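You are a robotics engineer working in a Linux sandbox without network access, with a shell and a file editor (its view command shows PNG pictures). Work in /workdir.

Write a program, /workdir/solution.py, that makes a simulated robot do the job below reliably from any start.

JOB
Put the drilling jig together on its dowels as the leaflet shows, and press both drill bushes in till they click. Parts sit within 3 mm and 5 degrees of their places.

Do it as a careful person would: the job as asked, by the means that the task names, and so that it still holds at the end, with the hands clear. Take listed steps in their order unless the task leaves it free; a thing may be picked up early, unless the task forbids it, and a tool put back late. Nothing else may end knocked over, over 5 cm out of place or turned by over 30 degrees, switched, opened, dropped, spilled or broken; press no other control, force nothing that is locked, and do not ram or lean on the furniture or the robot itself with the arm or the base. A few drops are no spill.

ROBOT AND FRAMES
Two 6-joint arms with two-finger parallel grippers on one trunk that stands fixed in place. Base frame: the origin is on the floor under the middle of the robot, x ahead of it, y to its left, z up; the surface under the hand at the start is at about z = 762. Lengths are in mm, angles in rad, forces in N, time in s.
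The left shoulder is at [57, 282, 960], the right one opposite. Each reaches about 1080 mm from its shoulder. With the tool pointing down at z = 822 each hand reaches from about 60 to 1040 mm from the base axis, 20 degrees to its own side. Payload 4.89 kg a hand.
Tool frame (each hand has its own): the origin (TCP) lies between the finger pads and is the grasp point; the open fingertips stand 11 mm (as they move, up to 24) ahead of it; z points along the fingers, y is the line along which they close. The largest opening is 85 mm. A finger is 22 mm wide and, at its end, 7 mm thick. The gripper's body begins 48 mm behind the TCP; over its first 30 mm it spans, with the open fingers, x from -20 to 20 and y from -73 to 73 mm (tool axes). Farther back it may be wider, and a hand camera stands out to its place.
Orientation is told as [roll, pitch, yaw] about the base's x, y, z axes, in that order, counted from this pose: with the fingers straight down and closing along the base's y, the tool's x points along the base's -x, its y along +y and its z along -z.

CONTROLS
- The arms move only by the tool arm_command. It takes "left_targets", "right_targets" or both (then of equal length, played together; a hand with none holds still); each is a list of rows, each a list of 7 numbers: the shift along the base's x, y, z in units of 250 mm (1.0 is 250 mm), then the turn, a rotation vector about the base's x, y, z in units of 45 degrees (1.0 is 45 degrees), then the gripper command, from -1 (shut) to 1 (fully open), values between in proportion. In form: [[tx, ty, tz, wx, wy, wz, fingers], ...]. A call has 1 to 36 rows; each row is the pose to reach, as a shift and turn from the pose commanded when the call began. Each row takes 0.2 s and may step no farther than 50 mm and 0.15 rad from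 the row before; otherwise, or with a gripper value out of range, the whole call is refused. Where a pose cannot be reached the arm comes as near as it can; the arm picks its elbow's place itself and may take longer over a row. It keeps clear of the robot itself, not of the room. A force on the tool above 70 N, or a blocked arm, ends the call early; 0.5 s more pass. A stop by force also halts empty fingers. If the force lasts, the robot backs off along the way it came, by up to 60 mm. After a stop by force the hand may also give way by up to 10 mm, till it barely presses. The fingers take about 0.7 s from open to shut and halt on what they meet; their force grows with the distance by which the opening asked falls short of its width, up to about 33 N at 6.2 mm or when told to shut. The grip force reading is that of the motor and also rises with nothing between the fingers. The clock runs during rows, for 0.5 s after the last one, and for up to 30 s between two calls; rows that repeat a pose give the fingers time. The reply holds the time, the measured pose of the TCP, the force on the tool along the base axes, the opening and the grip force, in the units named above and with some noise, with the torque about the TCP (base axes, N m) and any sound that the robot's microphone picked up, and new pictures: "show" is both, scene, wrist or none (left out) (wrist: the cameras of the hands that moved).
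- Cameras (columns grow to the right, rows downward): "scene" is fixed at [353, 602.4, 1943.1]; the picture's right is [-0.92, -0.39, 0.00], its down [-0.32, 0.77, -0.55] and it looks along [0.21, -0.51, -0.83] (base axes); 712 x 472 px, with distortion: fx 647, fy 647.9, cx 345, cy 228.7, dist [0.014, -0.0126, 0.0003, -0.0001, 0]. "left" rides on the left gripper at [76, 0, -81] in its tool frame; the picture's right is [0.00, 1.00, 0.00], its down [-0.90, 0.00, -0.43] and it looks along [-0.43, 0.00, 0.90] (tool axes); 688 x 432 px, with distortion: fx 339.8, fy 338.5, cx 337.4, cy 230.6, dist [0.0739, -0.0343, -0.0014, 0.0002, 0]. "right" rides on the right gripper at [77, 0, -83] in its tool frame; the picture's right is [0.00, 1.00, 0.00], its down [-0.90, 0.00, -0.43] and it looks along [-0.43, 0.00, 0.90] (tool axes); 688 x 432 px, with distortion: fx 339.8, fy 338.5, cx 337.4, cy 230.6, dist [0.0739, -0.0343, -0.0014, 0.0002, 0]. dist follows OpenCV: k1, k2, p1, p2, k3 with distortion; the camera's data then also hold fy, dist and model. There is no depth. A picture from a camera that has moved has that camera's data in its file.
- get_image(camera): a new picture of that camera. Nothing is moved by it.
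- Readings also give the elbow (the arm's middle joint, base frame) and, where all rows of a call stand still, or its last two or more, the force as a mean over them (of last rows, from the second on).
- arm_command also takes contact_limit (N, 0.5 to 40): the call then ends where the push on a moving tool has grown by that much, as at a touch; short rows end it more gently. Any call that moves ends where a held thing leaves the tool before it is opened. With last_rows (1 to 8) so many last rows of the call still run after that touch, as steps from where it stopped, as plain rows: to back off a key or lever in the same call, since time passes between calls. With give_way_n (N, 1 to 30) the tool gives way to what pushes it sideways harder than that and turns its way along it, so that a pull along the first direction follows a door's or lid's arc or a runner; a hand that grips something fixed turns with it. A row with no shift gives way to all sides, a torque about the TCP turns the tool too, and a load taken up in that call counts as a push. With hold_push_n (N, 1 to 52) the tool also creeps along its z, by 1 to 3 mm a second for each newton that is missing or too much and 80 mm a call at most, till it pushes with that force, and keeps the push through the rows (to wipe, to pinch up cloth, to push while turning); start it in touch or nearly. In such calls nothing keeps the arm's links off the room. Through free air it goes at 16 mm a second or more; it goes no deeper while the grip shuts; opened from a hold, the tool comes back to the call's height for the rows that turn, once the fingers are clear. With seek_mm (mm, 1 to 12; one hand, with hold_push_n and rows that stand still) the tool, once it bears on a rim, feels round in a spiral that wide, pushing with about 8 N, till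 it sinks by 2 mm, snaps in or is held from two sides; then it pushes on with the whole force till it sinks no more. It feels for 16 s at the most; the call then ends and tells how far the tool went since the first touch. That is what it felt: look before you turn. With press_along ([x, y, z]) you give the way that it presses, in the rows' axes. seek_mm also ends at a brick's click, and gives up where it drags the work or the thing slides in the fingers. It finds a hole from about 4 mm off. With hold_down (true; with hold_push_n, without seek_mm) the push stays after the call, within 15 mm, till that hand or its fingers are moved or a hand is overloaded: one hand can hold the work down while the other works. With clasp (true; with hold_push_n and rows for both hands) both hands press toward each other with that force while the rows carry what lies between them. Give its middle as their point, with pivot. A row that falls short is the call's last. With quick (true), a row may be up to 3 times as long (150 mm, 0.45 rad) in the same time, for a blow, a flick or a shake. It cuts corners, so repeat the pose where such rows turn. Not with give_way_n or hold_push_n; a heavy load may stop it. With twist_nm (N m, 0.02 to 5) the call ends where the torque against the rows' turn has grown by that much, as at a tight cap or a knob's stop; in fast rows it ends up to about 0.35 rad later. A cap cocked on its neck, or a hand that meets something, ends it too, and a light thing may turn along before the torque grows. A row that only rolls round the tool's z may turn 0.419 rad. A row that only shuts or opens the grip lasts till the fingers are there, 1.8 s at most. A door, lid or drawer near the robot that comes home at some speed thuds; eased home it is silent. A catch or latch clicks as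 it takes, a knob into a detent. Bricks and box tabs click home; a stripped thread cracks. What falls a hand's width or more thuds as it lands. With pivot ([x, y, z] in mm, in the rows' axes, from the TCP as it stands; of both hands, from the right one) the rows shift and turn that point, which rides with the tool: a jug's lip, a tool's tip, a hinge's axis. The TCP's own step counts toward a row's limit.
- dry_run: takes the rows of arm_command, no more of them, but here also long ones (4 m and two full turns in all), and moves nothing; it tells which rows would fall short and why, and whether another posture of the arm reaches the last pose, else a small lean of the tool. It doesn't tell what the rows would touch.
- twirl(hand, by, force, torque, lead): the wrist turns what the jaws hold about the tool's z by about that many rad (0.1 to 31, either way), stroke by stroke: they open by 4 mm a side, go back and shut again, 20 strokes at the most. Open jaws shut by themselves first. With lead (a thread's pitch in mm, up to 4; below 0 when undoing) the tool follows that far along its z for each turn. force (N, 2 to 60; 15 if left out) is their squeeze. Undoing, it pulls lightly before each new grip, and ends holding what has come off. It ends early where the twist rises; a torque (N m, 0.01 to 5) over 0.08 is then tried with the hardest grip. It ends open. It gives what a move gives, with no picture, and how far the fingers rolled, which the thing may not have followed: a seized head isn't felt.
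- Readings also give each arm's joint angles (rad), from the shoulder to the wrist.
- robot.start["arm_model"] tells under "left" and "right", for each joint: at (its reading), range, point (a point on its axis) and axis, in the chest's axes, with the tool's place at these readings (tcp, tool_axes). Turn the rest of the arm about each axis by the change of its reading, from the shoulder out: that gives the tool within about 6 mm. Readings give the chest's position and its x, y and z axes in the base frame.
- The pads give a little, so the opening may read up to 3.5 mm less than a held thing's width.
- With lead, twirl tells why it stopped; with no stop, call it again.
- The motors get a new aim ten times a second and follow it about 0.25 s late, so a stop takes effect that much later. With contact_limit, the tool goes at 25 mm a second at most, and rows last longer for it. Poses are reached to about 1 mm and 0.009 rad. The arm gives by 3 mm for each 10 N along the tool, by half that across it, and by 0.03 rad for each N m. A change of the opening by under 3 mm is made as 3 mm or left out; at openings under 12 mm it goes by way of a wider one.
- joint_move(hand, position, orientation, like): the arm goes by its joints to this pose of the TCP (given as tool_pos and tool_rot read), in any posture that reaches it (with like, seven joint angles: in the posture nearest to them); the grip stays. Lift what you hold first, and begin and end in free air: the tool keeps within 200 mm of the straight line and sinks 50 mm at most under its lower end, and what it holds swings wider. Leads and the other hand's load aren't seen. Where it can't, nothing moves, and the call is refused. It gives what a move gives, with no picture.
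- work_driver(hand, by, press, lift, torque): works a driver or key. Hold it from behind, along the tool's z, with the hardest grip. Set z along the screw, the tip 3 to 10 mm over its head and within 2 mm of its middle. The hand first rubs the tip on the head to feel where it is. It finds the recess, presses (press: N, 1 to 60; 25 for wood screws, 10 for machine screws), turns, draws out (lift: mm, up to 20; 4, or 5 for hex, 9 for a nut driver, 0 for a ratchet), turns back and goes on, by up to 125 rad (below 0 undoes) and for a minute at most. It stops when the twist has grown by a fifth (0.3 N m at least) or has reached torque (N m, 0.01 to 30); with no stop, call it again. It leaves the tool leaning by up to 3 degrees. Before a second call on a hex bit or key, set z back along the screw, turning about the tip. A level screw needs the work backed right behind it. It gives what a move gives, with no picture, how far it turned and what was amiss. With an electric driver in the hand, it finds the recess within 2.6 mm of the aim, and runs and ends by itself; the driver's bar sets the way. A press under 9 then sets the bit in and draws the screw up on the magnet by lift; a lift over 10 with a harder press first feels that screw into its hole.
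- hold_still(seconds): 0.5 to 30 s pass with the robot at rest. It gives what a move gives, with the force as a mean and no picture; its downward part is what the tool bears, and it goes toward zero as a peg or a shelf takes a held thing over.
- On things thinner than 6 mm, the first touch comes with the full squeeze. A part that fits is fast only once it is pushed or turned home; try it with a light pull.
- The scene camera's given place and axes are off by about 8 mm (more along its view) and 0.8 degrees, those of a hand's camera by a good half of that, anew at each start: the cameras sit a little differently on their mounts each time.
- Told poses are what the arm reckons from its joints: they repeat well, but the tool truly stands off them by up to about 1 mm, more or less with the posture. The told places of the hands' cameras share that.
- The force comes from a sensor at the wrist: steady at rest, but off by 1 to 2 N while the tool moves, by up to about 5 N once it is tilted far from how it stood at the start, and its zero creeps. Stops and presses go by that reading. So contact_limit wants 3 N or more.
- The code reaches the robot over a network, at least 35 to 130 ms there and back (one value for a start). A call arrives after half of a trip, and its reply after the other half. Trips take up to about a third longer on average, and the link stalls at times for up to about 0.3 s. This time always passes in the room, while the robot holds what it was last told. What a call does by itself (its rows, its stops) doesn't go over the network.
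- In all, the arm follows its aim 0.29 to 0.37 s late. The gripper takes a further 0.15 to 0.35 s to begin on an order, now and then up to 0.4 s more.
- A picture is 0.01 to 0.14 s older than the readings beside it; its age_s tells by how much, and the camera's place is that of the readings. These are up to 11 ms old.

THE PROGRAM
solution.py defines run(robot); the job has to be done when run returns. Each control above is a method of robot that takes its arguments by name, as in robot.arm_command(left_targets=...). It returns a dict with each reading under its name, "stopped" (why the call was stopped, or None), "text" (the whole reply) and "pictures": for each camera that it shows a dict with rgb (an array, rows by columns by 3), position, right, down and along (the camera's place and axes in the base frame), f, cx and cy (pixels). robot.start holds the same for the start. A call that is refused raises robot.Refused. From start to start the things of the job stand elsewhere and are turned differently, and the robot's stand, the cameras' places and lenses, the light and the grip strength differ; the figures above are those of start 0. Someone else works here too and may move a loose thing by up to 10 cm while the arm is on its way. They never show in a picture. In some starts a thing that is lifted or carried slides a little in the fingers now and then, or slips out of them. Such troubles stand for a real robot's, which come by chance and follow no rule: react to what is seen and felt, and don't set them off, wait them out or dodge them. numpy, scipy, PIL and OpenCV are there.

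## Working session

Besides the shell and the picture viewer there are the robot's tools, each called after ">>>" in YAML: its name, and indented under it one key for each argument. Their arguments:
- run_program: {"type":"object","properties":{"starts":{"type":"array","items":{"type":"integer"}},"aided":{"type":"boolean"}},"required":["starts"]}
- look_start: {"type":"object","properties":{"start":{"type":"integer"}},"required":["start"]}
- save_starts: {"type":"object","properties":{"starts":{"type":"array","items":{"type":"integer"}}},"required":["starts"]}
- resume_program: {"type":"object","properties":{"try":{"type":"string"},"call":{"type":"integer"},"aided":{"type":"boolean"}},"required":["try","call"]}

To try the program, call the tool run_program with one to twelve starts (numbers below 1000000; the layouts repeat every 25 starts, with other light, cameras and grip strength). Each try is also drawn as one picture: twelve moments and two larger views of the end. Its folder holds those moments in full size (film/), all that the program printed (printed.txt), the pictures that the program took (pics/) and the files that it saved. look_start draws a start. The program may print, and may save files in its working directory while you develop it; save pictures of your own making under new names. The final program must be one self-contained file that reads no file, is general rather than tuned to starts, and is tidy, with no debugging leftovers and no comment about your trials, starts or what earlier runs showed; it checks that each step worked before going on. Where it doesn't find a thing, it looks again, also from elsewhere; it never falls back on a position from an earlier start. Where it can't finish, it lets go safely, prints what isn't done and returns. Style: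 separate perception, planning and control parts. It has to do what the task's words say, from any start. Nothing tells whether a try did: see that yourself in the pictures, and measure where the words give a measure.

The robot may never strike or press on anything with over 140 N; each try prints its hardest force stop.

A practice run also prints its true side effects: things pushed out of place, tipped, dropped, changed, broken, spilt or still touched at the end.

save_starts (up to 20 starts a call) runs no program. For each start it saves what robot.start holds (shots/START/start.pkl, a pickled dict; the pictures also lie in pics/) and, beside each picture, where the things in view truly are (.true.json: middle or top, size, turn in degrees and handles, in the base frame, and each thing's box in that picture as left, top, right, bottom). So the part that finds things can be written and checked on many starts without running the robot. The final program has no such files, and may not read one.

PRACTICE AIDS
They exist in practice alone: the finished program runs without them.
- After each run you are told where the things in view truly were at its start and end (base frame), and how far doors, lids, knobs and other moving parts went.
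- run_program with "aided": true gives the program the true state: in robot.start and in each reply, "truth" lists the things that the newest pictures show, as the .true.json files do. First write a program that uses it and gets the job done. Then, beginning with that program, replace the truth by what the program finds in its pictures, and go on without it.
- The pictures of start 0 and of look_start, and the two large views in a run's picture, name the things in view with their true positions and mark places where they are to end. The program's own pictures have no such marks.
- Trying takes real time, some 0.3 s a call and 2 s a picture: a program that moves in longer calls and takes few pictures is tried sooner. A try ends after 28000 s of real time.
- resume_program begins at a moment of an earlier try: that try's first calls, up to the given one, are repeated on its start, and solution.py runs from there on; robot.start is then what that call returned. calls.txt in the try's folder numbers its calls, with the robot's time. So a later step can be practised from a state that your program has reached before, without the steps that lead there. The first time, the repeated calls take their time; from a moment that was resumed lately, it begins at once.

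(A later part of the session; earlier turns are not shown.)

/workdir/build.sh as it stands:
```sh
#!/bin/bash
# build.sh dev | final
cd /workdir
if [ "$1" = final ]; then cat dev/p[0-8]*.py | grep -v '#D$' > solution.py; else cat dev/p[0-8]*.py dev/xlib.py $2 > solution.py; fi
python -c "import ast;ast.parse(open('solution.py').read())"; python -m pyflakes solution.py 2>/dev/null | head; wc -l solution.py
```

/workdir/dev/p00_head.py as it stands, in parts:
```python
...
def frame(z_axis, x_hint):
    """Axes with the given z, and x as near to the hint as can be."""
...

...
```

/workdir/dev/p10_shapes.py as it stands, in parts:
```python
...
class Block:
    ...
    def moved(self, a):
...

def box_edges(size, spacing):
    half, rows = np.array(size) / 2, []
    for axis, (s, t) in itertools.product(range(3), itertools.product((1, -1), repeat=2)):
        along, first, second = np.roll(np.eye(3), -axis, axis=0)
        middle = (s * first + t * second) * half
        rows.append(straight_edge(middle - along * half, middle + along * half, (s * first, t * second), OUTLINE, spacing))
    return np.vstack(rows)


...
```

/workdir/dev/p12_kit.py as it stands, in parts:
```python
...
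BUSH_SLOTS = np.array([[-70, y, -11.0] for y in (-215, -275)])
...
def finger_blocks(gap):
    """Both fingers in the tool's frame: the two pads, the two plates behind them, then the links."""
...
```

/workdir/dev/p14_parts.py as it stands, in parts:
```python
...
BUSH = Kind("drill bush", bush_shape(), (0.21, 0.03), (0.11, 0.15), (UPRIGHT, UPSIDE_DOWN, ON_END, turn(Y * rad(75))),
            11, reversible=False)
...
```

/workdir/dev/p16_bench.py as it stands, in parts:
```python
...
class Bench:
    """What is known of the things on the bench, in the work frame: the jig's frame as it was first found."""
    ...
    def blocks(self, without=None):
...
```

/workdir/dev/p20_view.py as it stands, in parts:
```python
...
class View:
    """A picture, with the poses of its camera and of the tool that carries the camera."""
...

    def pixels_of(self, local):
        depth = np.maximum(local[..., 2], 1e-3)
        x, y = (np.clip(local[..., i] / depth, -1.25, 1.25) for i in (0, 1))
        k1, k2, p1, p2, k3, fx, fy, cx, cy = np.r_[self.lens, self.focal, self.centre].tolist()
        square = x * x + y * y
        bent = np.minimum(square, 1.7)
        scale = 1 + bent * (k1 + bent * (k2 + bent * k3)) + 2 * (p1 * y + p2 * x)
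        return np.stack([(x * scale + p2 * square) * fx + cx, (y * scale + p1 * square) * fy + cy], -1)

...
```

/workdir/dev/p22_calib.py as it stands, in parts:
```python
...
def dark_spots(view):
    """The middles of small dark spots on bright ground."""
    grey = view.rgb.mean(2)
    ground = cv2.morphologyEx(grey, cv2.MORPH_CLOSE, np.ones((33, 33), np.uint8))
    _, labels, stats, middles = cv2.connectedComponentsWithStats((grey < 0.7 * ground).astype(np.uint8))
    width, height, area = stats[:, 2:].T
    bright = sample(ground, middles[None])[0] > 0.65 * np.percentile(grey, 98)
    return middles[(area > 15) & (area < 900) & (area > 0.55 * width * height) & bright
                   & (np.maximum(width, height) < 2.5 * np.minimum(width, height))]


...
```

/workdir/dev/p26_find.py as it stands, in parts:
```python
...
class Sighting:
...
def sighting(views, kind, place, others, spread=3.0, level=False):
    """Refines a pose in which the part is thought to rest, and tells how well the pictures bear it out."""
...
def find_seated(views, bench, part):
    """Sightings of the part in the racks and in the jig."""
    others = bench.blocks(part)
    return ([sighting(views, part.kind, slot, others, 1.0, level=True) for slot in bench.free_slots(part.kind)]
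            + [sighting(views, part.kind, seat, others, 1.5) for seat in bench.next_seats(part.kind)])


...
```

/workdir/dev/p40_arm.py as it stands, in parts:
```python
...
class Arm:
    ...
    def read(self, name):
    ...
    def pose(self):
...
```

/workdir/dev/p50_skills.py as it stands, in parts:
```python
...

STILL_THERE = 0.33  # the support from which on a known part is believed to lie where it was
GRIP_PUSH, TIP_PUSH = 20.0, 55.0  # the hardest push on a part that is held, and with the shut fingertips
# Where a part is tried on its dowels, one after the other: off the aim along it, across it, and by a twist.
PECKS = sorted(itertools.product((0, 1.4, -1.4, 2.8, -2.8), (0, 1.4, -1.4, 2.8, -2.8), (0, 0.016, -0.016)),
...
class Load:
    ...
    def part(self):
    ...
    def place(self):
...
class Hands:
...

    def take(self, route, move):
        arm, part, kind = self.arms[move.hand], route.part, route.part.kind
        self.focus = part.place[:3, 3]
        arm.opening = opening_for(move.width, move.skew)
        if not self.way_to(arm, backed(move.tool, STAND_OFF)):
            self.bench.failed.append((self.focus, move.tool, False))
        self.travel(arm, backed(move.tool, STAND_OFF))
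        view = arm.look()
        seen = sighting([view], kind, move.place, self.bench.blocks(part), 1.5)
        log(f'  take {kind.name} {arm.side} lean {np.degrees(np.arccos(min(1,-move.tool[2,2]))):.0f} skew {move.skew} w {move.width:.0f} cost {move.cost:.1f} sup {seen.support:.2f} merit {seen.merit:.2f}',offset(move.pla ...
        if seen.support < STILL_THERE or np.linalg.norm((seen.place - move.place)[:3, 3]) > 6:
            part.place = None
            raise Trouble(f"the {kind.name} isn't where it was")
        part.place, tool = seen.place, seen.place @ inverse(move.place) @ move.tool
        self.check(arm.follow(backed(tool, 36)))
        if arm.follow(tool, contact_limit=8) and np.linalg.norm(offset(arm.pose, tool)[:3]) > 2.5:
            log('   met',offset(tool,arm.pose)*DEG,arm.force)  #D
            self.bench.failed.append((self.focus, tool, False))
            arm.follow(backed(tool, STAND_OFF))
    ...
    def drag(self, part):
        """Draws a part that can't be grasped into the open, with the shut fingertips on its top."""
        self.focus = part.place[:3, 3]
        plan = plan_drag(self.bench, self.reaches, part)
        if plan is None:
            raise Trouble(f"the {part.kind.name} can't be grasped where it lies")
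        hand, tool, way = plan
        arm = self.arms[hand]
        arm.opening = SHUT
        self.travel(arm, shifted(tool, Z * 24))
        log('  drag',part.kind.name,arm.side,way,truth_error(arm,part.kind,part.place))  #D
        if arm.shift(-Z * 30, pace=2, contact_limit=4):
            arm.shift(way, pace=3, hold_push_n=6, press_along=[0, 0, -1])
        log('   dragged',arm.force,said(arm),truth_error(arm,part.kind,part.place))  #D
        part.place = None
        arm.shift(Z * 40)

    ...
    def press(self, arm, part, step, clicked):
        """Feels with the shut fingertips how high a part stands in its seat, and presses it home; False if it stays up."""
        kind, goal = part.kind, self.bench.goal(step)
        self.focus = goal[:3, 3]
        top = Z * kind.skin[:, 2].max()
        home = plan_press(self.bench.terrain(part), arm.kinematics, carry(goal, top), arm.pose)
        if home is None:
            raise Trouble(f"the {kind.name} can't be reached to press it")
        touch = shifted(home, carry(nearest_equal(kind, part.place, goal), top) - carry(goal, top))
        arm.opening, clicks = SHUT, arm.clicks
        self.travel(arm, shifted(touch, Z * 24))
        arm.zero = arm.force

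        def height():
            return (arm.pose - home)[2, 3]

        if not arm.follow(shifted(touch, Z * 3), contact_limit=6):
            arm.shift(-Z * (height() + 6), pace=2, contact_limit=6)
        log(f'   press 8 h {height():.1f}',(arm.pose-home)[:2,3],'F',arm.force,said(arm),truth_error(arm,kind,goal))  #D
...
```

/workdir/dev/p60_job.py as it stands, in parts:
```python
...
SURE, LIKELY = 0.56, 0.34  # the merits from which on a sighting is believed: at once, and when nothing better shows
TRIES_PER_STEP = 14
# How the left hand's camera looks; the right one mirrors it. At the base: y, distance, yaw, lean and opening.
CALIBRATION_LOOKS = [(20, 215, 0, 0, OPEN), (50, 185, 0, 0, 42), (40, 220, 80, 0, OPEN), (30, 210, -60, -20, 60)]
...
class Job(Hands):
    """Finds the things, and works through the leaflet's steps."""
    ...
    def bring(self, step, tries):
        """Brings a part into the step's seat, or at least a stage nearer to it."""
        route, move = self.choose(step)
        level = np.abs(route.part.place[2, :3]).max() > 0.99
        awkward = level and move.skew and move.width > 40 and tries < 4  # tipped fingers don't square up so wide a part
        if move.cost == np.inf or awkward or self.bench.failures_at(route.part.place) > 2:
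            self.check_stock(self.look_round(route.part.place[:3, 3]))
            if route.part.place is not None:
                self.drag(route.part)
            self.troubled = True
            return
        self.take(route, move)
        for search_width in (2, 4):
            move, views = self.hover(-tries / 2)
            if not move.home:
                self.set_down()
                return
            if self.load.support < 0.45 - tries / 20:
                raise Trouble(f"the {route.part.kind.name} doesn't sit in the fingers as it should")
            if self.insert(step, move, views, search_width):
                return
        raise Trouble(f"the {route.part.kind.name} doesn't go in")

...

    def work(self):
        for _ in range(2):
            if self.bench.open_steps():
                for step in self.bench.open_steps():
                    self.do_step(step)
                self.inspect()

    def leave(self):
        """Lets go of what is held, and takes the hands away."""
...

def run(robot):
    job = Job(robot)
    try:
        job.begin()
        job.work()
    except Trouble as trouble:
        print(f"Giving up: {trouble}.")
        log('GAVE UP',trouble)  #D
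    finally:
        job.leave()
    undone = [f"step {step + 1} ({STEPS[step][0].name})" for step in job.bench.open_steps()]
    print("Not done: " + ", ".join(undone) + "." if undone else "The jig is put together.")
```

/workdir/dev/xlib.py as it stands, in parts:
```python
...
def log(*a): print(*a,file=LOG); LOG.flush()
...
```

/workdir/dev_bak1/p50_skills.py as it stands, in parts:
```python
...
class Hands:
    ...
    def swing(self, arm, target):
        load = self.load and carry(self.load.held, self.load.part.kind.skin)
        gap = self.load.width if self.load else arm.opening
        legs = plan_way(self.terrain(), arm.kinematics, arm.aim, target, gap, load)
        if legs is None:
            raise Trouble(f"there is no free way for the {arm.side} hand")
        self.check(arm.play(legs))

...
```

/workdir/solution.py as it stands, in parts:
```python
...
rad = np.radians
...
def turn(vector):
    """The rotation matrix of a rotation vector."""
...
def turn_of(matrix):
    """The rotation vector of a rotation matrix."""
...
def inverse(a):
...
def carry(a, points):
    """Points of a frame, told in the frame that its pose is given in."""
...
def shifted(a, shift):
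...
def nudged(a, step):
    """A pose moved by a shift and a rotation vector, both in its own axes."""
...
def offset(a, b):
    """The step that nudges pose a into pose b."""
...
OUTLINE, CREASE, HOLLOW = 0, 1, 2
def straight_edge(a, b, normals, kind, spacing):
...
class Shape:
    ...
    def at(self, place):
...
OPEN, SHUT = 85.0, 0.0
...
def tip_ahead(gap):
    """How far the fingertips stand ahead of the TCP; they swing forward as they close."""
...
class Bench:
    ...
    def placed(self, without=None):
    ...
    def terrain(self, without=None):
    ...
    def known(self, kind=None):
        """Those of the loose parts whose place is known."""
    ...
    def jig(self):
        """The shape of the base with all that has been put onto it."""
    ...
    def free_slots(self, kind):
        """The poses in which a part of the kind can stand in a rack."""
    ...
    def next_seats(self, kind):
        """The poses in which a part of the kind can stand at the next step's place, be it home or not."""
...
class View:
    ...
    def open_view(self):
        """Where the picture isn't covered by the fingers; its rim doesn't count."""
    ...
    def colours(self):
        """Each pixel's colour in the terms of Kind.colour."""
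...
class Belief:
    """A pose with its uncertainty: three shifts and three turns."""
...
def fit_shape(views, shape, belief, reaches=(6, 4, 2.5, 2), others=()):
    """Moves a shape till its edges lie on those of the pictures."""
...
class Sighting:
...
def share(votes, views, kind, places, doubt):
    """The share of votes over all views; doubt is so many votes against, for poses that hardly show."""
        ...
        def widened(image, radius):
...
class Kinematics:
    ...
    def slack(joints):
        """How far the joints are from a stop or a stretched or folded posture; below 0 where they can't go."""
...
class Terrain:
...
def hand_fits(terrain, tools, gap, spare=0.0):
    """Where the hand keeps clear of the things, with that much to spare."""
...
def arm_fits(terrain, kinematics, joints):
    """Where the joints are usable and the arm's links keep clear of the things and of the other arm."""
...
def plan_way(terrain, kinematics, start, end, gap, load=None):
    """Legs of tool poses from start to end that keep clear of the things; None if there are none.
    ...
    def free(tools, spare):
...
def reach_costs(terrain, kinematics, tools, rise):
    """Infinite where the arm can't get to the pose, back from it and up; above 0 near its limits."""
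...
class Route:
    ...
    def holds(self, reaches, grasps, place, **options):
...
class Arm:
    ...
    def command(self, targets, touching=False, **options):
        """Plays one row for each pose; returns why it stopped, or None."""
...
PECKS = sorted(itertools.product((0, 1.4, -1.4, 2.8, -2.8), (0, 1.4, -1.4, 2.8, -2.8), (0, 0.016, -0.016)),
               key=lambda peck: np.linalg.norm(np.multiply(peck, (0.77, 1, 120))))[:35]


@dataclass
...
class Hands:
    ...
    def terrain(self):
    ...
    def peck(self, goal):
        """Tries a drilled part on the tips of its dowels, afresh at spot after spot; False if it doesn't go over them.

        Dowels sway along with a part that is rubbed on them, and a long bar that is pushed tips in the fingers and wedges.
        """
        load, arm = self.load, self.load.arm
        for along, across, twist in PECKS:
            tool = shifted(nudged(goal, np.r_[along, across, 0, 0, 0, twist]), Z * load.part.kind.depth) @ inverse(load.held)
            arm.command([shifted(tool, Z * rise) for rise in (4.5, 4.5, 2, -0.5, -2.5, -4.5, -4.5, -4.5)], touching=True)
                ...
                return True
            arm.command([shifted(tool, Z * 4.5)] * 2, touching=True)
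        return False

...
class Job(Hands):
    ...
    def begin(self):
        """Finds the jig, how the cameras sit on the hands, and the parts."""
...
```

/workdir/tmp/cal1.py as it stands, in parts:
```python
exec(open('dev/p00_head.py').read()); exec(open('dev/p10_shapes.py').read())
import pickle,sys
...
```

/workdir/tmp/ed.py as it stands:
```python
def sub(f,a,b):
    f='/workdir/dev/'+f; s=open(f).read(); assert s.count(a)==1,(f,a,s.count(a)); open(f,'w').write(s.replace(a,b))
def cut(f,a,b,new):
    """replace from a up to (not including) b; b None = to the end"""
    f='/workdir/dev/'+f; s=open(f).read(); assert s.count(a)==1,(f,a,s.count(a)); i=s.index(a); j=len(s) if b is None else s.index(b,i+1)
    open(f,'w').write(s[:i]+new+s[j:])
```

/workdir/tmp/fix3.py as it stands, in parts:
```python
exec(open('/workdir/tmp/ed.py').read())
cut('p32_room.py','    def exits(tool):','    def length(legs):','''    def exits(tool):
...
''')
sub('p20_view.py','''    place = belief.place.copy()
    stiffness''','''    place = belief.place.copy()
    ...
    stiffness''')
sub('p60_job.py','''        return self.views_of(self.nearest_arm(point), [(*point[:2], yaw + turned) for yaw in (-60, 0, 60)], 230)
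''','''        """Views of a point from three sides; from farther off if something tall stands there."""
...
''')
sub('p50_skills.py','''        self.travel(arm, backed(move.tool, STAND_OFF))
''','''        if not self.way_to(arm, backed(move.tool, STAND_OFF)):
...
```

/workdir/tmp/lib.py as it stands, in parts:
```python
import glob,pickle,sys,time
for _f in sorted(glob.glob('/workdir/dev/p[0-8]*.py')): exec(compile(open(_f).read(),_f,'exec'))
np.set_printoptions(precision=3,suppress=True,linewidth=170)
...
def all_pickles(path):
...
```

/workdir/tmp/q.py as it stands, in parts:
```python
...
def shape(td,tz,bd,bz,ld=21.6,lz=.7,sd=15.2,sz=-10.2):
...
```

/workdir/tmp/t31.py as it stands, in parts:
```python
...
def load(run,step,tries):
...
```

```bash
cd /workdir/tmp; cat > rack2.py <<'E'
exec(open('/workdir/tmp/lib.py').read())
def mk(d):
    v=View.__new__(View); v.__dict__.update(d); v.size=np.array(v.raw.shape[1::-1]); v.eye=v.place[:3,3]
    v.fingers=[b.moved(v.tool) for b in finger_blocks(v.gap)]; return v
for r in sys.argv[1:]:
  for d in sorted(glob.glob(f'/workdir/runs/{r}_start*')):
    L=all_pickles(d+'/views.pkl')
    first=[mk(x) for x in L[:8] if x['tag']=='survey']
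    b=Bench(); others=b.blocks()
    full=[sighting(first,BUSH,pose(s),others,1.0,level=True) for s in BUSH_SLOTS]
    print(d[-12:],' '.join(f'{s.merit:.2f}/{s.support:.2f}' for s in full),[l.strip()[16:70] for l in open(d+'/log.txt') if 'spot drill' in l][:2])
E
timeout 550 python rack2.py 028 026 023; cd ..; grep -h "take drill bush\|take dowel" runs/028*/log.txt runs/026*/log.txt runs/023*/log.txt | awk '{for(i=1;i<=NF;i++) if($i=="sup") print $(i+1), $0}' | sort -n | head -14 | cut -c1-190
```

```text
028_start125 0.01/0.08 0.02/0.14 ['0.68 [ -20.0 -212.0  -13.0] [-0.0  0.1  1.0]', '0.44 [  76.0 -338.0  -25.0] [ 0.0 -1.0 -0.0]']
028_start126 0.01/0.08 0.01/0.10 ['0.78 [ 149.0 -143.0  -14.0] [-0.0 -0.0  1.0]', '0.69 [  62.0 -320.0  -25.0] [-0.0  0.0  1.0]']
028_start127 0.01/0.11 0.01/0.11 ['0.81 [-101.0  -79.0  -14.0] [-0.1  0.0  1.0]', '0.76 [ -39.0 -208.0  -13.0] [-0.0 -0.0  1.0]']
028_start133 0.01/0.10 0.02/0.14 ['0.71 [-128.0   23.0  -26.0] [-1.0  0.0  0.2]', '0.69 [  82.0 -224.0  -13.0] [-0.1  0.0  1.0]']
028_start134 0.01/0.09 0.02/0.11 ['0.82 [-103.0 -178.0  -14.0] [-0.0 -0.0  1.0]', '0.71 [-109.0  -58.0  -13.0] [-0.0 -0.0  1.0]']
028_start136 0.01/0.09 0.01/0.13 ['0.83 [-100.0 -181.0  -14.0] [-0.0 -0.0  1.0]', '0.7 [-124.0   -5.0  -25.0] [-0.1 -0.0  1.0]']
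028_start139 0.02/0.15 0.01/0.12 ['0.78 [-106.0 -216.0  -13.0] [-0.0  0.0  1.0]', '0.72 [-97.0  15.0 -14.0] [ 0.0 -0.0  1.0]']
028_start144 0.02/0.13 0.01/0.09 ['0.77 [ 106.0 -120.0  -14.0] [-0.0 -0.0  1.0]', '0.7 [ 146.0 -235.0  -14.0] [-0.0 -0.0  1.0]']
026_start101 0.01/0.10 0.01/0.10 ['0.75 [ 149.0 -143.0  -13.0] [-0.0 -0.0  1.0]', '0.7 [  62.0 -319.0  -26.0] [-0.0  0.0  1.0]']
026_start104 0.01/0.09 0.02/0.16 ['0.71 [ 86.0 -88.0 -13.0] [0.0 0.0 1.0]', '0.62 [ 143.0 -307.0  -14.0] [-0.1  0.0  1.0]']
026_start105 0.02/0.08 0.01/0.08 ['0.74 [-110.0 -159.0  -14.0] [-0.0  0.0  1.0]', '0.67 [ 138.0 -326.0  -26.0] [-0.0 -1.0  0.1]']
026_start107 0.02/0.17 0.01/0.20 ['0.76 [  89.0 -115.0  -14.0] [-0.0  0.0  1.0]', '0.68 [-127.0   -5.0  -26.0] [-1.0 -0.0  0.3]']
026_start110 0.01/0.19 0.01/0.13 ['0.69 [ -49.0 -305.0  -14.0] [-0.0 -0.0  1.0]', '0.59 [  76.0 -350.0  -26.0] [ 0.0 -0.0 -1.0]']
026_start115 0.01/0.07 0.77/0.76 ['0.77 [ -71.0 -275.0  -11.0] [-0.0  0.0  1.0]', '0.75 [-110.0 -266.0  -14.0] [-0.1  0.1  1.0]']
026_start119 0.02/0.08 0.02/0.11 ['0.75 [ 106.0 -120.0  -14.0] [-0.0  0.0  1.0]', '0.71 [ 146.0 -235.0  -14.0] [-0.0  0.0  1.0]']
026_start123 0.02/0.11 0.02/0.18 ['0.75 [-109.0 -310.0  -14.0] [-0.0  0.1  1.0]', '0.72 [-109.0  -12.0  -13.0] [-0.0 -0.0  1.0]']
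/023_start28 0.01/0.15 0.01/0.09 ['0.77 [ -41.0 -221.0  -14.0] [ 0.0 -0.0  1.0]', '0.65 [-161.0 -207.0  -26.0] [ 0.0 -0.0 -1.0]']
/023_start78 0.01/0.08 0.01/0.11 ['0.8 [ -41.0 -221.0  -14.0] [-0.0 -0.0  1.0]', '0.68 [-162.0 -207.0  -26.0] [ 0.0 -0.0 -1.0]']
/023_start81 0.01/0.10 0.01/0.10 ['0.75 [ 112.0 -245.0  -14.0] [-0.0 -0.0  1.0]', '0.71 [  73.0 -301.0  -14.0] [-0.0  0.0  1.0]']
/023_start87 0.01/0.08 0.01/0.09 ['0.77 [ -36.0 -261.0  -14.0] [0.0 0.0 1.0]', '0.77 [-84.0  33.0 -14.0] [-0.0 -0.0  1.0]']
/023_start88 0.01/0.11 0.01/0.11 ['0.73 [ -17.0 -183.0  -14.0] [-0.0  0.0  1.0]', '0.66 [  75.0 -226.0  -13.0] [-0.0  0.0  1.0]']
/023_start91 0.01/0.16 0.02/0.19 ['0.75 [ 84.0 -86.0 -14.0] [-0.0  0.0  1.0]', '0.57 [ -31.0 -352.0  -26.0] [ 0.0 -0.0 -1.0]']
/023_start95 0.01/0.09 0.01/0.10 ['0.77 [  11.0 -180.0  -13.0] [-0.0 -0.0  1.0]', '0.74 [  15.0 -286.0  -14.0] [-0.0  0.0  1.0]']
/023_start99 0.01/0.11 0.01/0.09 ['0.71 [ 174.0 -148.0  -13.0] [-0.0 -0.0  1.0]', '0.63 [ 155.0 -299.0  -14.0] [-0.0  0.0  1.0]']
0.31   take drill bush right lean 45 skew 0 w 22 cost 4.6 sup 0.31 merit 0.23 [ 0.0  0.1 -0.0  3.2 -0.0  0.0] at [-240.0 -280.0  -25.0] TRUE[-2.7  2.4 -1.2] T90
0.36   take dowel left lean 0 skew 0 w 10 cost 0.3 sup 0.36 merit 0.47 [ 0.8 -0.1  0.0 -0.1  0.0 -0.0] at [-55.0 238.0   6.0] TRUE[-0.2  0.8 -0.1] T0
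0.38   take drill bush left lean 45 skew 0 w 22 cost 4.4 sup 0.38 merit 0.21 [-0.3  1.7  0.3  0.6 -0.1  0.0] at [-239.0 -280.0  -25.0] 
0.39   take dowel right lean 0 skew 0 w 10 cost 0.3 sup 0.39 merit 0.43 [ 1.0 -0.3  0.1 -0.0  0.1 -0.0] at [-56.0 195.0   6.0] TRUE[-0.3 -0.1 -0.1] T0
0.39   take dowel right lean 0 skew 0 w 10 cost 0.4 sup 0.39 merit 0.45 [-0.6  0.3 -0.1 -0.0 -0.0  0.0] at [-54.0 196.0   6.0] 
0.41   take dowel right lean 0 skew 0 w 10 cost 0.3 sup 0.41 merit 0.44 [ 0.9  0.2  0.0 -0.1  0.0  0.0] at [-56.0 195.0   6.0] TRUE[-0.0  0.6 -0.1] T0
0.42   take dowel left lean 0 skew 0 w 10 cost 0.3 sup 0.42 merit 0.51 [ 0.3 -0.2  0.0 -0.2  0.0 -0.0] at [-55.0 238.0   6.0] 
0.43   take dowel left lean 0 skew 0 w 10 cost 0.3 sup 0.43 merit 0.48 [ 1.1 -0.1  0.1 -0.2  0.1 -0.0] at [-56.0 196.0   6.0] 
0.44   take dowel left lean 0 skew 0 w 10 cost 0.3 sup 0.44 merit 0.40 [ 0.6 -0.2  0.0  0.0  0.0  0.0] at [ -0.0 238.0   6.0] 
0.44   take dowel left lean 0 skew 0 w 10 cost 0.3 sup 0.44 merit 0.51 [ 0.1  0.6 -0.0 -0.1 -0.0  0.0] at [-55.0 238.0   6.0] TRUE[-0.2  0.1 -0.0] T0
0.44   take dowel left lean 0 skew 0 w 10 cost 0.3 sup 0.44 merit 0.51 [-0.2  0.4 -0.0 -0.2 -0.0  0.0] at [-55.0 237.0   6.0] 
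0.44   take dowel left lean 0 skew 0 w 10 cost 0.3 sup 0.44 merit 0.52 [ 0.7  0.6  0.0 -0.1  0.0 -0.0] at [-56.0 279.0   6.0] TRUE[-0.9 -0.1 -0.2] T0
0.44   take dowel right lean 0 skew 0 w 10 cost 0.3 sup 0.44 merit 0.46 [ 0.1 -0.4 -0.0  0.0  0.0 -0.0] at [-56.0 195.0   6.0] TRUE[-0.4  0.3  0.2] T0
0.45   take dowel left lean 0 skew 0 w 10 cost 0.3 sup 0.45 merit 0.49 [ 0.5 -0.4  0.0 -0.2  0.0 -0.0] at [  0.0 238.0   6.0] TRUE[ 0.0  0.5 -0.2] T0
```

```bash
cd /workdir; cp -r dev dev_bak5; python - <<'E'
exec(open('/workdir/tmp/ed.py').read())
sub('p26_find.py','''    """Sightings of the part in the racks and in the jig."""
    others = bench.blocks(part)
    return ([sighting(views, part.kind, slot, others, 1.0, level=True) for slot in bench.free_slots(part.kind)]
            + [sighting(views, part.kind, seat, others, 1.5) for seat in bench.next_seats(part.kind)])
''','''    """Sightings of the part in the racks and in the jig. A rack sets its place, so there its edges count for more."""
    others = bench.blocks(part)
    racked = [sighting(views, part.kind, slot, others, 1.0, level=True) for slot in bench.free_slots(part.kind)]
    return ([Sighting(seen.place, seen.support, (seen.support + seen.merit) / 2) for seen in racked]
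            + [sighting(views, part.kind, seat, others, 1.5) for seat in bench.next_seats(part.kind)])
''')
sub('p50_skills.py','''    def take(self, route, move):
''','''    def take(self, route, move, least_support):
        """Takes a last look at a part, grasps it and lifts it."""
''')
sub('p50_skills.py','seen.support < STILL_THERE or','seen.support < least_support or')
sub('p50_skills.py','''STILL_THERE = 0.33  # the support from which on a known part is believed to lie where it was
''','')
sub('p60_job.py','''TRIES_PER_STEP = 14
''','''STILL_THERE = 0.33  # the support from which on a known part is believed to lie where it was
TRIES_PER_STEP = 14
''')
sub('p60_job.py','self.take(route, move)','self.take(route, move, STILL_THERE - tries / 60)')
E
./build.sh final; awk '{print length}' solution.py | sort -n | awk '{if($1>120)a++; if($1>125)b++; if($1>130)c++; m=$1} END{print a,b,c,m}'; python -m black --version; python -m pycodestyle --version; python -m pyflakes --version; awk 'length>120 {print NR": "$0}' solution.py
```

```text
2280 solution.py
40 8 5 137
89:     return pose(targets.mean(0) * (1, 1, 0), turn(Z * np.angle(after / before))) @ shifted(a, -points.mean(0) * (1, 1, 0))
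201:         rows.append(straight_edge(middle - along * half, middle + along * half, (s * first, t * second), OUTLINE, spacing))
242:                     rows.append(np.column_stack([line, np.tile(np.r_[block.place[:3, 2] * side, OUTLINE], (len(line), 1))]))
356:     rims = [round_edge(Z * height * face, diameter, face, OUTLINE, 14) for face in (1, -1) for height, diameter in ((28.3, 10), (30, 7))]
449:         self.failed = []  # for each grasp that failed: the part's middle, the tool's pose, and whether nothing was there
509:         tops = np.array([[carry(place, 30 * Z) for place in (nearest_equal(DOWEL, part.place, due), due)] for part, due in fitted
526:         return all(block.distance(inside).min() > 0 for other in self.placed() for block in other.kind.shape.at(other.place)
652:         return np.uint8([cv2.GaussianBlur(cv2.dilate(255 * c / (c + floor), np.ones((3, 3))), (0, 0), 1.0) for c in clear])
755:     borne, shown = (np.bincount(groups, w, 3) for w in (weights * np.sqrt(strength) * np.exp(-0.5 * errors**2), weights))
879:     colours = np.vstack([view.colours[view.index(view.project(grid[view.shows(grid, ON_BOARD)]))] for view in views], dtype=float)
885:     return 1 / (1 + (((view.colours[index] - np.float32(kind.colour)) / np.float32(kind.variance)) ** 2).sum(-1) ** 2 / 4)
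950:         yes += view.open_view[index] * (widened(strange, 6 if kind.round else 20)[index] > 63) * widened(colour, 2.5)[index]
1013:     return Sighting(fit.place, fit.support * fit.count / (fit.count + 10), fit.whole * min(1, votes.sum() / (len(votes) + 1) / 0.7))
1063:     places = np.concatenate([shifted(np.repeat([nudged(bench.base, np.r_[0, 0, 0, Z * rad(yaw)])], len(shifts), 0), shifts)
1067:     fits = [fit_shape(views, jig.shape, Belief(place, (4, 4, 0.2, 0.0005, 0.0005, 0.03)), others=others) for place in places[best]]
1089:     score = share(edge_votes, views, kind, places, 12) - np.linalg.norm(cores - carry(held, kind.core), axis=2).mean(1) / 400
1093:         fits.append(fit_shape(views, kind.shape, Belief(places[best], (1, 0.15, 1.2, 0.003, 0.025, 0.003)), (4, 2.5, 2)))
1097:         return fit.support * min(1, fit.count / (0.9 * stayed.count + 1)) - 0.4 * np.linalg.norm(offset(held, fit.place)[3:])
1104:     """A part's pose in the tool's frame once the pads have centred it and turned the given axis of it along their line."""
1256:     points = np.concatenate([links[:, :-1] * share + links[:, 1:] * (1 - share) for share in (0, 0.33, 0.67)] + [caps], axis=1)
1264: EXITS = [(0, 0), (0, 30), (0, 60), (25, 60), (50, 20), (60, 110), (110, 40), (0, 150), (130, 150), (220, 80), (0, 260), (220, 260)]
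1292:         return [leg for leg in legs if free(leg[-1:].repeat(2, 0), 12) and free(leg[min(2, len(leg) - 1):].repeat(2, 0), 0)]
1318:     changes = sorted(itertools.product(range(0, 50, 8), (0, 15, -15, 35, -35, 60, -60)), key=lambda c: c[0] + abs(c[1]) / 2)
1322:     fits = arm_fits(terrain, kinematics, joints) & hand_fits(terrain, tools, OPEN, 20) & (kinematics.slack(joints) > 0.1)
1345:     """Grows as the pads' patch of contact gets small or far from the part's middle; infinite if the part is in the way."""
1370:             middle = body.place[:3, 3] * (1 - closing) + anchor * np.eye(3)[long] + (depth - tip_ahead(width)) * approach
1386:     costs[fits] += 0.1 * ~hand_fits(terrain, tools[fits], width, 1.5) + 0.3 * ~hand_fits(terrain, tools[fits], opening, 3)
1414:     """How the arms can hold a part at a place. With a skew, the fingers come in tipped and turn the part as they close."""
1487:         return self.holds(reaches, grasps, shifted(self.goal, Z * short), easy_lean=rad(24), rise=self.part.kind.depth + 25)
1558:         costs += np.where(hand_fits(terrain, shifted(there, 3 * Z), SHUT), reach_costs(terrain, kinematics, there, 30) / 2, np.inf)
1636:         """The commanded pose. The tool scatters round it, so moves are reckoned from it and not from the last reading."""
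1656:         rows = [np.r_[(row - begin)[:3, 3] / 250, turn_of(row[:3, :3] @ begin[:3, :3].T) / (np.pi / 4), fingers].tolist()
1802:         return plan_way(self.terrain(), arm.kinematics, arm.aim, target, self.load.width if self.load else arm.opening, load)
1825:         tool = plan_view(self.terrain(), arm.kinematics, arm.mount, np.array(target, float), distance, rad(yaw), rad(lean))
1941:         Dowels sway along with a part that is rubbed on them, and a long bar that is pushed tips in the fingers and wedges.
1945:             tool = shifted(nudged(goal, np.r_[along, across, 0, 0, 0, twist]), Z * load.part.kind.depth) @ inverse(load.held)
1946:             arm.command([shifted(tool, Z * rise) for rise in (4.5, 4.5, 2, -0.5, -2.5, -4.5, -4.5, -4.5)], touching=True)
2003:         """Feels with the shut fingertips how high a part stands in its seat, and presses it home; False if it stays up."""
2134:         return (all(np.linalg.norm((part.place - seen.place)[:3, 3]) > kind.radius for part in self.first_bench.known(kind))
2135:                 and sighting(self.first_views, kind, seen.place, self.first_bench.blocks(), 1.5).merit > 0.75 * seen.merit)
python3.13: No module named black
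python3.13: No module named pycodestyle
python3.13: No module named pyflakes
```

```bash
cd /workdir; cp solution.py tmp/before_wrap.py; cat > tmp/wrap.py <<'E'
import glob,re
F={f:open(f).read() for f in sorted(glob.glob('/workdir/dev/p[0-8]*.py'))}
def rep(a,b):
    hits=[f for f in F if a in F[f]]
    assert len(hits)==1 and F[hits[0]].count(a)==1,(a,hits)
    F[hits[0]]=F[hits[0]].replace(a,b)
rep('''    return pose(targets.mean(0) * (1, 1, 0), turn(Z * np.angle(after / before))) @ shifted(a, -points.mean(0) * (1, 1, 0))
''','''    centred = shifted(a, -points.mean(0) * (1, 1, 0))
    return pose(targets.mean(0) * (1, 1, 0), turn(Z * np.angle(after / before))) @ centred
''')
rep('''        rows.append(straight_edge(middle - along * half, middle + along * half, (s * first, t * second), OUTLINE, spacing))
''','''        ends = middle - along * half, middle + along * half
        rows.append(straight_edge(*ends, (s * first, t * second), OUTLINE, spacing))
''')
rep('''                    rows.append(np.column_stack([line, np.tile(np.r_[block.place[:3, 2] * side, OUTLINE], (len(line), 1))]))
''','''                    alike = np.r_[block.place[:3, 2] * side, OUTLINE]
                    rows.append(np.column_stack([line, np.tile(alike, (len(line), 1))]))
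''')
rep('''OUTLINE, 14) for face in (1, -1) for height, diameter in ((28.3, 10), (30, 7))]''','''OUTLINE, 14)
            for face in (1, -1) for height, diameter in ((28.3, 10), (30, 7))]''')
rep('''# for each grasp that failed: the part's middle, the tool's pose, and whether nothing was there''','''# for each failed grasp: the part's middle, the tool's pose, and whether nothing was there''')
rep('''due), due)] for part, due in fitted
''','''due), due)]
                         for part, due in fitted
''')
rep('''> 0 for other in self.placed() for block in other.kind.shape.at(other.place)
''','''> 0
                   for other in self.placed() for block in other.kind.shape.at(other.place)
''')
rep('''(0, 0), 1.0) for c in clear])''','''(0, 0), 1.0)
                         for c in clear])''')
rep('''    borne, shown = (np.bincount(groups, w, 3) for w in (weights * np.sqrt(strength) * np.exp(-0.5 * errors**2), weights))
''','''    borne = np.bincount(groups, weights * np.sqrt(strength) * np.exp(-0.5 * errors**2), 3)
    shown = np.bincount(groups, weights, 3)
''')
rep('''ON_BOARD)]))] for view in views], dtype=float)''','''ON_BOARD)]))]
                         for view in views], dtype=float)''')
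rep('''    return 1 / (1 + (((view.colours[index] - np.float32(kind.colour)) / np.float32(kind.variance)) ** 2).sum(-1) ** 2 / 4)
''','''    off = (view.colours[index] - np.float32(kind.colour)) / np.float32(kind.variance)
    return 1 / (1 + (off**2).sum(-1) ** 2 / 4)
''')
rep('''        yes += view.open_view[index] * (widened(strange, 6 if kind.round else 20)[index] > 63) * widened(colour, 2.5)[index]
''','''        edged = widened(strange, 6 if kind.round else 20)[index] > 63
        yes += view.open_view[index] * edged * widened(colour, 2.5)[index]
''')
rep('''    return Sighting(fit.place, fit.support * fit.count / (fit.count + 10), fit.whole * min(1, votes.sum() / (len(votes) + 1) / 0.7))
''','''    colour = min(1, votes.sum() / (len(votes) + 1) / 0.7)
    return Sighting(fit.place, fit.support * fit.count / (fit.count + 10), fit.whole * colour)
''')
rep('''    places = np.concatenate([shifted(np.repeat([nudged(bench.base, np.r_[0, 0, 0, Z * rad(yaw)])], len(shifts), 0), shifts)
                             for yaw in range(-20, 21, 2)])
''','''    turned = [nudged(bench.base, np.r_[0, 0, 0, Z * rad(yaw)]) for yaw in range(-20, 21, 2)]
    places = np.concatenate([shifted(np.repeat([a], len(shifts), 0), shifts) for a in turned])
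''')
rep('''others=others) for place in places[best]]''','''others=others)
            for place in places[best]]''')
rep('''    score = share(edge_votes, views, kind, places, 12) - np.linalg.norm(cores - carry(held, kind.core), axis=2).mean(1) / 400
''','''    moved = np.linalg.norm(cores - carry(held, kind.core), axis=2).mean(1)
    score = share(edge_votes, views, kind, places, 12) - moved / 400
''')
rep('''        fits.append(fit_shape(views, kind.shape, Belief(places[best], (1, 0.15, 1.2, 0.003, 0.025, 0.003)), (4, 2.5, 2)))
''','''        belief = Belief(places[best], (1, 0.15, 1.2, 0.003, 0.025, 0.003))
        fits.append(fit_shape(views, kind.shape, belief, (4, 2.5, 2)))
''')
rep('''        return fit.support * min(1, fit.count / (0.9 * stayed.count + 1)) - 0.4 * np.linalg.norm(offset(held, fit.place)[3:])
''','''        shown = min(1, fit.count / (0.9 * stayed.count + 1))
        return fit.support * shown - 0.4 * np.linalg.norm(offset(held, fit.place)[3:])
''')
rep('''once the pads have centred it and turned the given axis of it along their line.''','''once the pads have centred it and turned its given axis along their line.''')
rep('''    points = np.concatenate([links[:, :-1] * share + links[:, 1:] * (1 - share) for share in (0, 0.33, 0.67)] + [caps], axis=1)
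''','''    along = [links[:, :-1] * share + links[:, 1:] * (1 - share) for share in (0, 0.33, 0.67)]
    points = np.concatenate(along + [caps], axis=1)
''')
rep('''(110, 40), (0, 150), (130, 150)''','''(110, 40),
         (0, 150), (130, 150)''')
rep('''        return [leg for leg in legs if free(leg[-1:]''','''        return [leg for leg in legs
                if free(leg[-1:]''')
rep('''60, -60)), key=lambda c: c[0] + abs(c[1]) / 2)''','''60, -60)),
                     key=lambda change: change[0] + abs(change[1]) / 2)''')
rep('''    fits = arm_fits(terrain, kinematics, joints) & hand_fits(terrain, tools, OPEN, 20) & (kinematics.slack(joints) > 0.1)
''','''    fits = arm_fits(terrain, kinematics, joints) & hand_fits(terrain, tools, OPEN, 20)
    fits &= kinematics.slack(joints) > 0.1
''')
rep('''Grows as the pads' patch of contact gets small''','''Grows as the pads' contact gets small''')
rep('''            middle = body.place[:3, 3] * (1 - closing) + anchor * np.eye(3)[long] + (depth - tip_ahead(width)) * approach
            tool = pose(middle, frame''','''            middle = body.place[:3, 3] * (1 - closing) + anchor * np.eye(3)[long]
            tool = pose(middle + (depth - tip_ahead(width)) * approach, frame''')
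rep('''    costs[fits] += 0.1 * ~hand_fits(terrain, tools[fits], width, 1.5) + 0.3 * ~hand_fits(terrain, tools[fits], opening, 3)
''','''    costs[fits] += 0.1 * ~hand_fits(terrain, tools[fits], width, 1.5)
    costs[fits] += 0.3 * ~hand_fits(terrain, tools[fits], opening, 3)
''')
rep('''come in tipped and turn the part as they close.''','''come in tipped and turn it as they close.''')
rep('''        return self.holds(reaches, grasps, shifted(self.goal, Z * short), easy_lean=rad(24), rise=self.part.kind.depth + 25)
''','''        place = shifted(self.goal, Z * short)
        return self.holds(reaches, grasps, place, easy_lean=rad(24), rise=self.part.kind.depth + 25)
''')
rep('''        costs += np.where(hand_fits(terrain, shifted(there, 3 * Z), SHUT), reach_costs(terrain, kinematics, there, 30) / 2, np.inf)
''','''        fits = hand_fits(terrain, shifted(there, 3 * Z), SHUT)
        costs += np.where(fits, reach_costs(terrain, kinematics, there, 30) / 2, np.inf)
''')
rep('''so moves are reckoned from it and not from the last reading.''','''so moves are reckoned from it and not from a reading.''')
rep('''        rows = [np.r_[(row - begin)[:3, 3] / 250, turn_of(row[:3, :3] @ begin[:3, :3].T) / (np.pi / 4), fingers].tolist()
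''','''        rows = [np.r_[(row - begin)[:3, 3] / 250, turn_of(row[:3, :3] @ begin[:3, :3].T) / rad(45), fingers].tolist()
''')
rep('''        return plan_way(self.terrain(), arm.kinematics, arm.aim, target, self.load.width if self.load else arm.opening, load)
''','''        gap = self.load.width if self.load else arm.opening
        return plan_way(self.terrain(), arm.kinematics, arm.aim, target, gap, load)
''')
rep('''arm.mount, np.array(target, float), distance, rad(yaw), rad(lean))''','''arm.mount, np.float64(target), distance, rad(yaw), rad(lean))''')
rep('''Dowels sway along with a part that is rubbed on them, and a long bar that is pushed tips in the fingers and wedges.''','''Dowels sway along with a part that is rubbed on them, and a pushed long bar tips in the fingers and wedges.''')
rep('''            tool = shifted(nudged(goal, np.r_[along, across, 0, 0, 0, twist]), Z * load.part.kind.depth) @ inverse(load.held)
            arm.command([shifted(tool, Z * rise) for rise in (4.5, 4.5, 2, -0.5, -2.5, -4.5, -4.5, -4.5)], touching=True)
''','''            spot = nudged(goal, np.r_[along, across, 0, 0, 0, twist])
            tool = shifted(spot, Z * load.part.kind.depth) @ inverse(load.held)
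            arm.command([shifted(tool, Z * rise) for rise in PECK_RISES], touching=True)
''')
rep('''arm.command([shifted(tool, Z * 4.5)] * 2, touching=True)''','''arm.command([shifted(tool, Z * PECK_RISES[0])] * 2, touching=True)''')
rep('''(0.77, 1, 120))))[:35]
''','''(0.77, 1, 120))))[:35]
PECK_RISES = (4.5, 4.5, 2, -0.5, -2.5, -4.5, -4.5, -4.5)  # its heights over their tips, row by row
''')
rep('''Feels with the shut fingertips how high a part stands in its seat, and presses it home; False if it stays up.''','''Feels with the shut fingertips how high a seated part stands, and presses it home; False if it stays up.''')
rep('''        return (all(np.linalg.norm((part.place - seen.place)[:3, 3]) > kind.radius for part in self.first_bench.known(kind))
                and sighting(self.first_views, kind, seen.place, self.first_bench.blocks(), 1.5).merit > 0.75 * seen.merit)
''','''        bench = self.first_bench
        return (all(np.linalg.norm((part.place - seen.place)[:3, 3]) > kind.radius for part in bench.known(kind))
                and sighting(self.first_views, kind, seen.place, bench.blocks(), 1.5).merit > 0.75 * seen.merit)
''')
for i,f in enumerate(F):
    t=F[f].strip('\n')+'\n'
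    open(f,'w').write(('\n\n' if i else '')+t)
E
python tmp/wrap.py; ./build.sh final; awk 'length>120 {print NR": "$0}' solution.py; python - <<'E'
import ast,re
src=open('/workdir/solution.py').read()
print('4+ blank:',[src[:m.start()].count('\n') for m in re.finditer(r'\n\n\n\n',src)])
t=ast.parse(src)
defs=set(); uses={}
for n in ast.walk(t):
    if isinstance(n,(ast.FunctionDef,ast.ClassDef)): defs.add(n.name)
    if isinstance(n,ast.Name):
        if isinstance(n.ctx,ast.Store): defs.add(n.id)
        else: uses[n.id]=1
    if isinstance(n,ast.Attribute):
        if isinstance(n.ctx,ast.Store): defs.add(n.attr)
        else: uses[n.attr]=1
    if isinstance(n,ast.alias): defs.add(n.asname or n.name)
    if isinstance(n,ast.AnnAssign): defs.add(n.target.id)
print('unused',sorted(defs-set(uses)))
# unused locals / args
for f in ast.walk(t):
    if isinstance(f,ast.FunctionDef):
        st={n.id for n in ast.walk(f) if isinstance(n,ast.Name) and isinstance(n.ctx,ast.Store)}|{a.arg for a in f.args.args}
        ld={n.id for n in ast.walk(f) if isinstance(n,ast.Name) and isinstance(n.ctx,ast.Load)}
        if st-ld-{'_','self'}: print(f.name,st-ld-{'_','self'})
import builtins
allargs={a.arg for f in ast.walk(t) if isinstance(f,(ast.FunctionDef,ast.Lambda)) for a in f.args.args+[x for x in (f.args.kwarg,f.args.vararg) if x]}
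names={n.id for n in ast.walk(t) if isinstance(n,ast.Name) and isinstance(n.ctx,ast.Load)}
print('undefined',names-defs-allargs-set(dir(builtins)))
print('no docstring:',[f.name for f in ast.walk(t) if isinstance(f,(ast.FunctionDef,ast.ClassDef)) and not ast.get_docstring(f) and f.end_lineno-f.lineno>6])
E
grep -n "self.robot" solution.py
```

```text
2308 solution.py
4+ blank: []
unused ['_', 'run']
dark_spots {'labels'}
press {'clicks'}
undefined {'refusal', 'trouble'}
no docstring: ['box_edges', 'run', '__init__', 'pixels_of', '__init__', '__init__', '__init__', '__init__', 'errors']
1632:        self.robot, self.side = robot, side
1683:            self.reading = self.robot.arm_command(**{f"{self.side}_targets": rows}, **options)
1684:        except self.robot.Refused as refusal:
2078:        self.robot = robot
2098:        pictures = list(self.robot.start["pictures"].values())
```

```bash
cd /workdir; python - <<'E'
exec(open('/workdir/tmp/ed.py').read())
sub('p22_calib.py','_, labels, stats, middles =','_, _, stats, middles =')
sub('p50_skills.py','''        arm.opening, clicks = SHUT, arm.clicks
''','''        arm.opening = SHUT
        clicks = arm.clicks  #D
''')
sub('p10_shapes.py','''def box_edges(size, spacing):
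''','''def box_edges(size, spacing):
    """The twelve edges of a box about its middle."""
''')
sub('p20_view.py','''    def pixels_of(self, local):
''','''    def pixels_of(self, local):
        """The same for points in the camera's frame."""
''')
sub('p60_job.py','''def run(robot):
    job = Job(robot)
    try:
        job.begin()
        job.work()
    except Trouble as trouble:
        print(f"Giving up: {trouble}.")
        log('GAVE UP',trouble)  #D
    finally:
        job.leave()
''','''def run(robot):
    """Does the job, takes the hands away, and prints how the job stands."""
    job = Job(robot)
    try:
        job.begin()
        job.work()
    except Exception as error:  # whatever the cause, the hands still have to let go and get clear
        print(f"Giving up: {error}.")
        log('GAVE UP',traceback.format_exc())  #D
    job.leave()
''')
sub('p60_job.py','''    def work(self):
''','''    def work(self):
        """Does the steps in their order, and once more those that the look at the end opens anew."""
''')
E
./build.sh dev
```

```text
2412 solution.py
```

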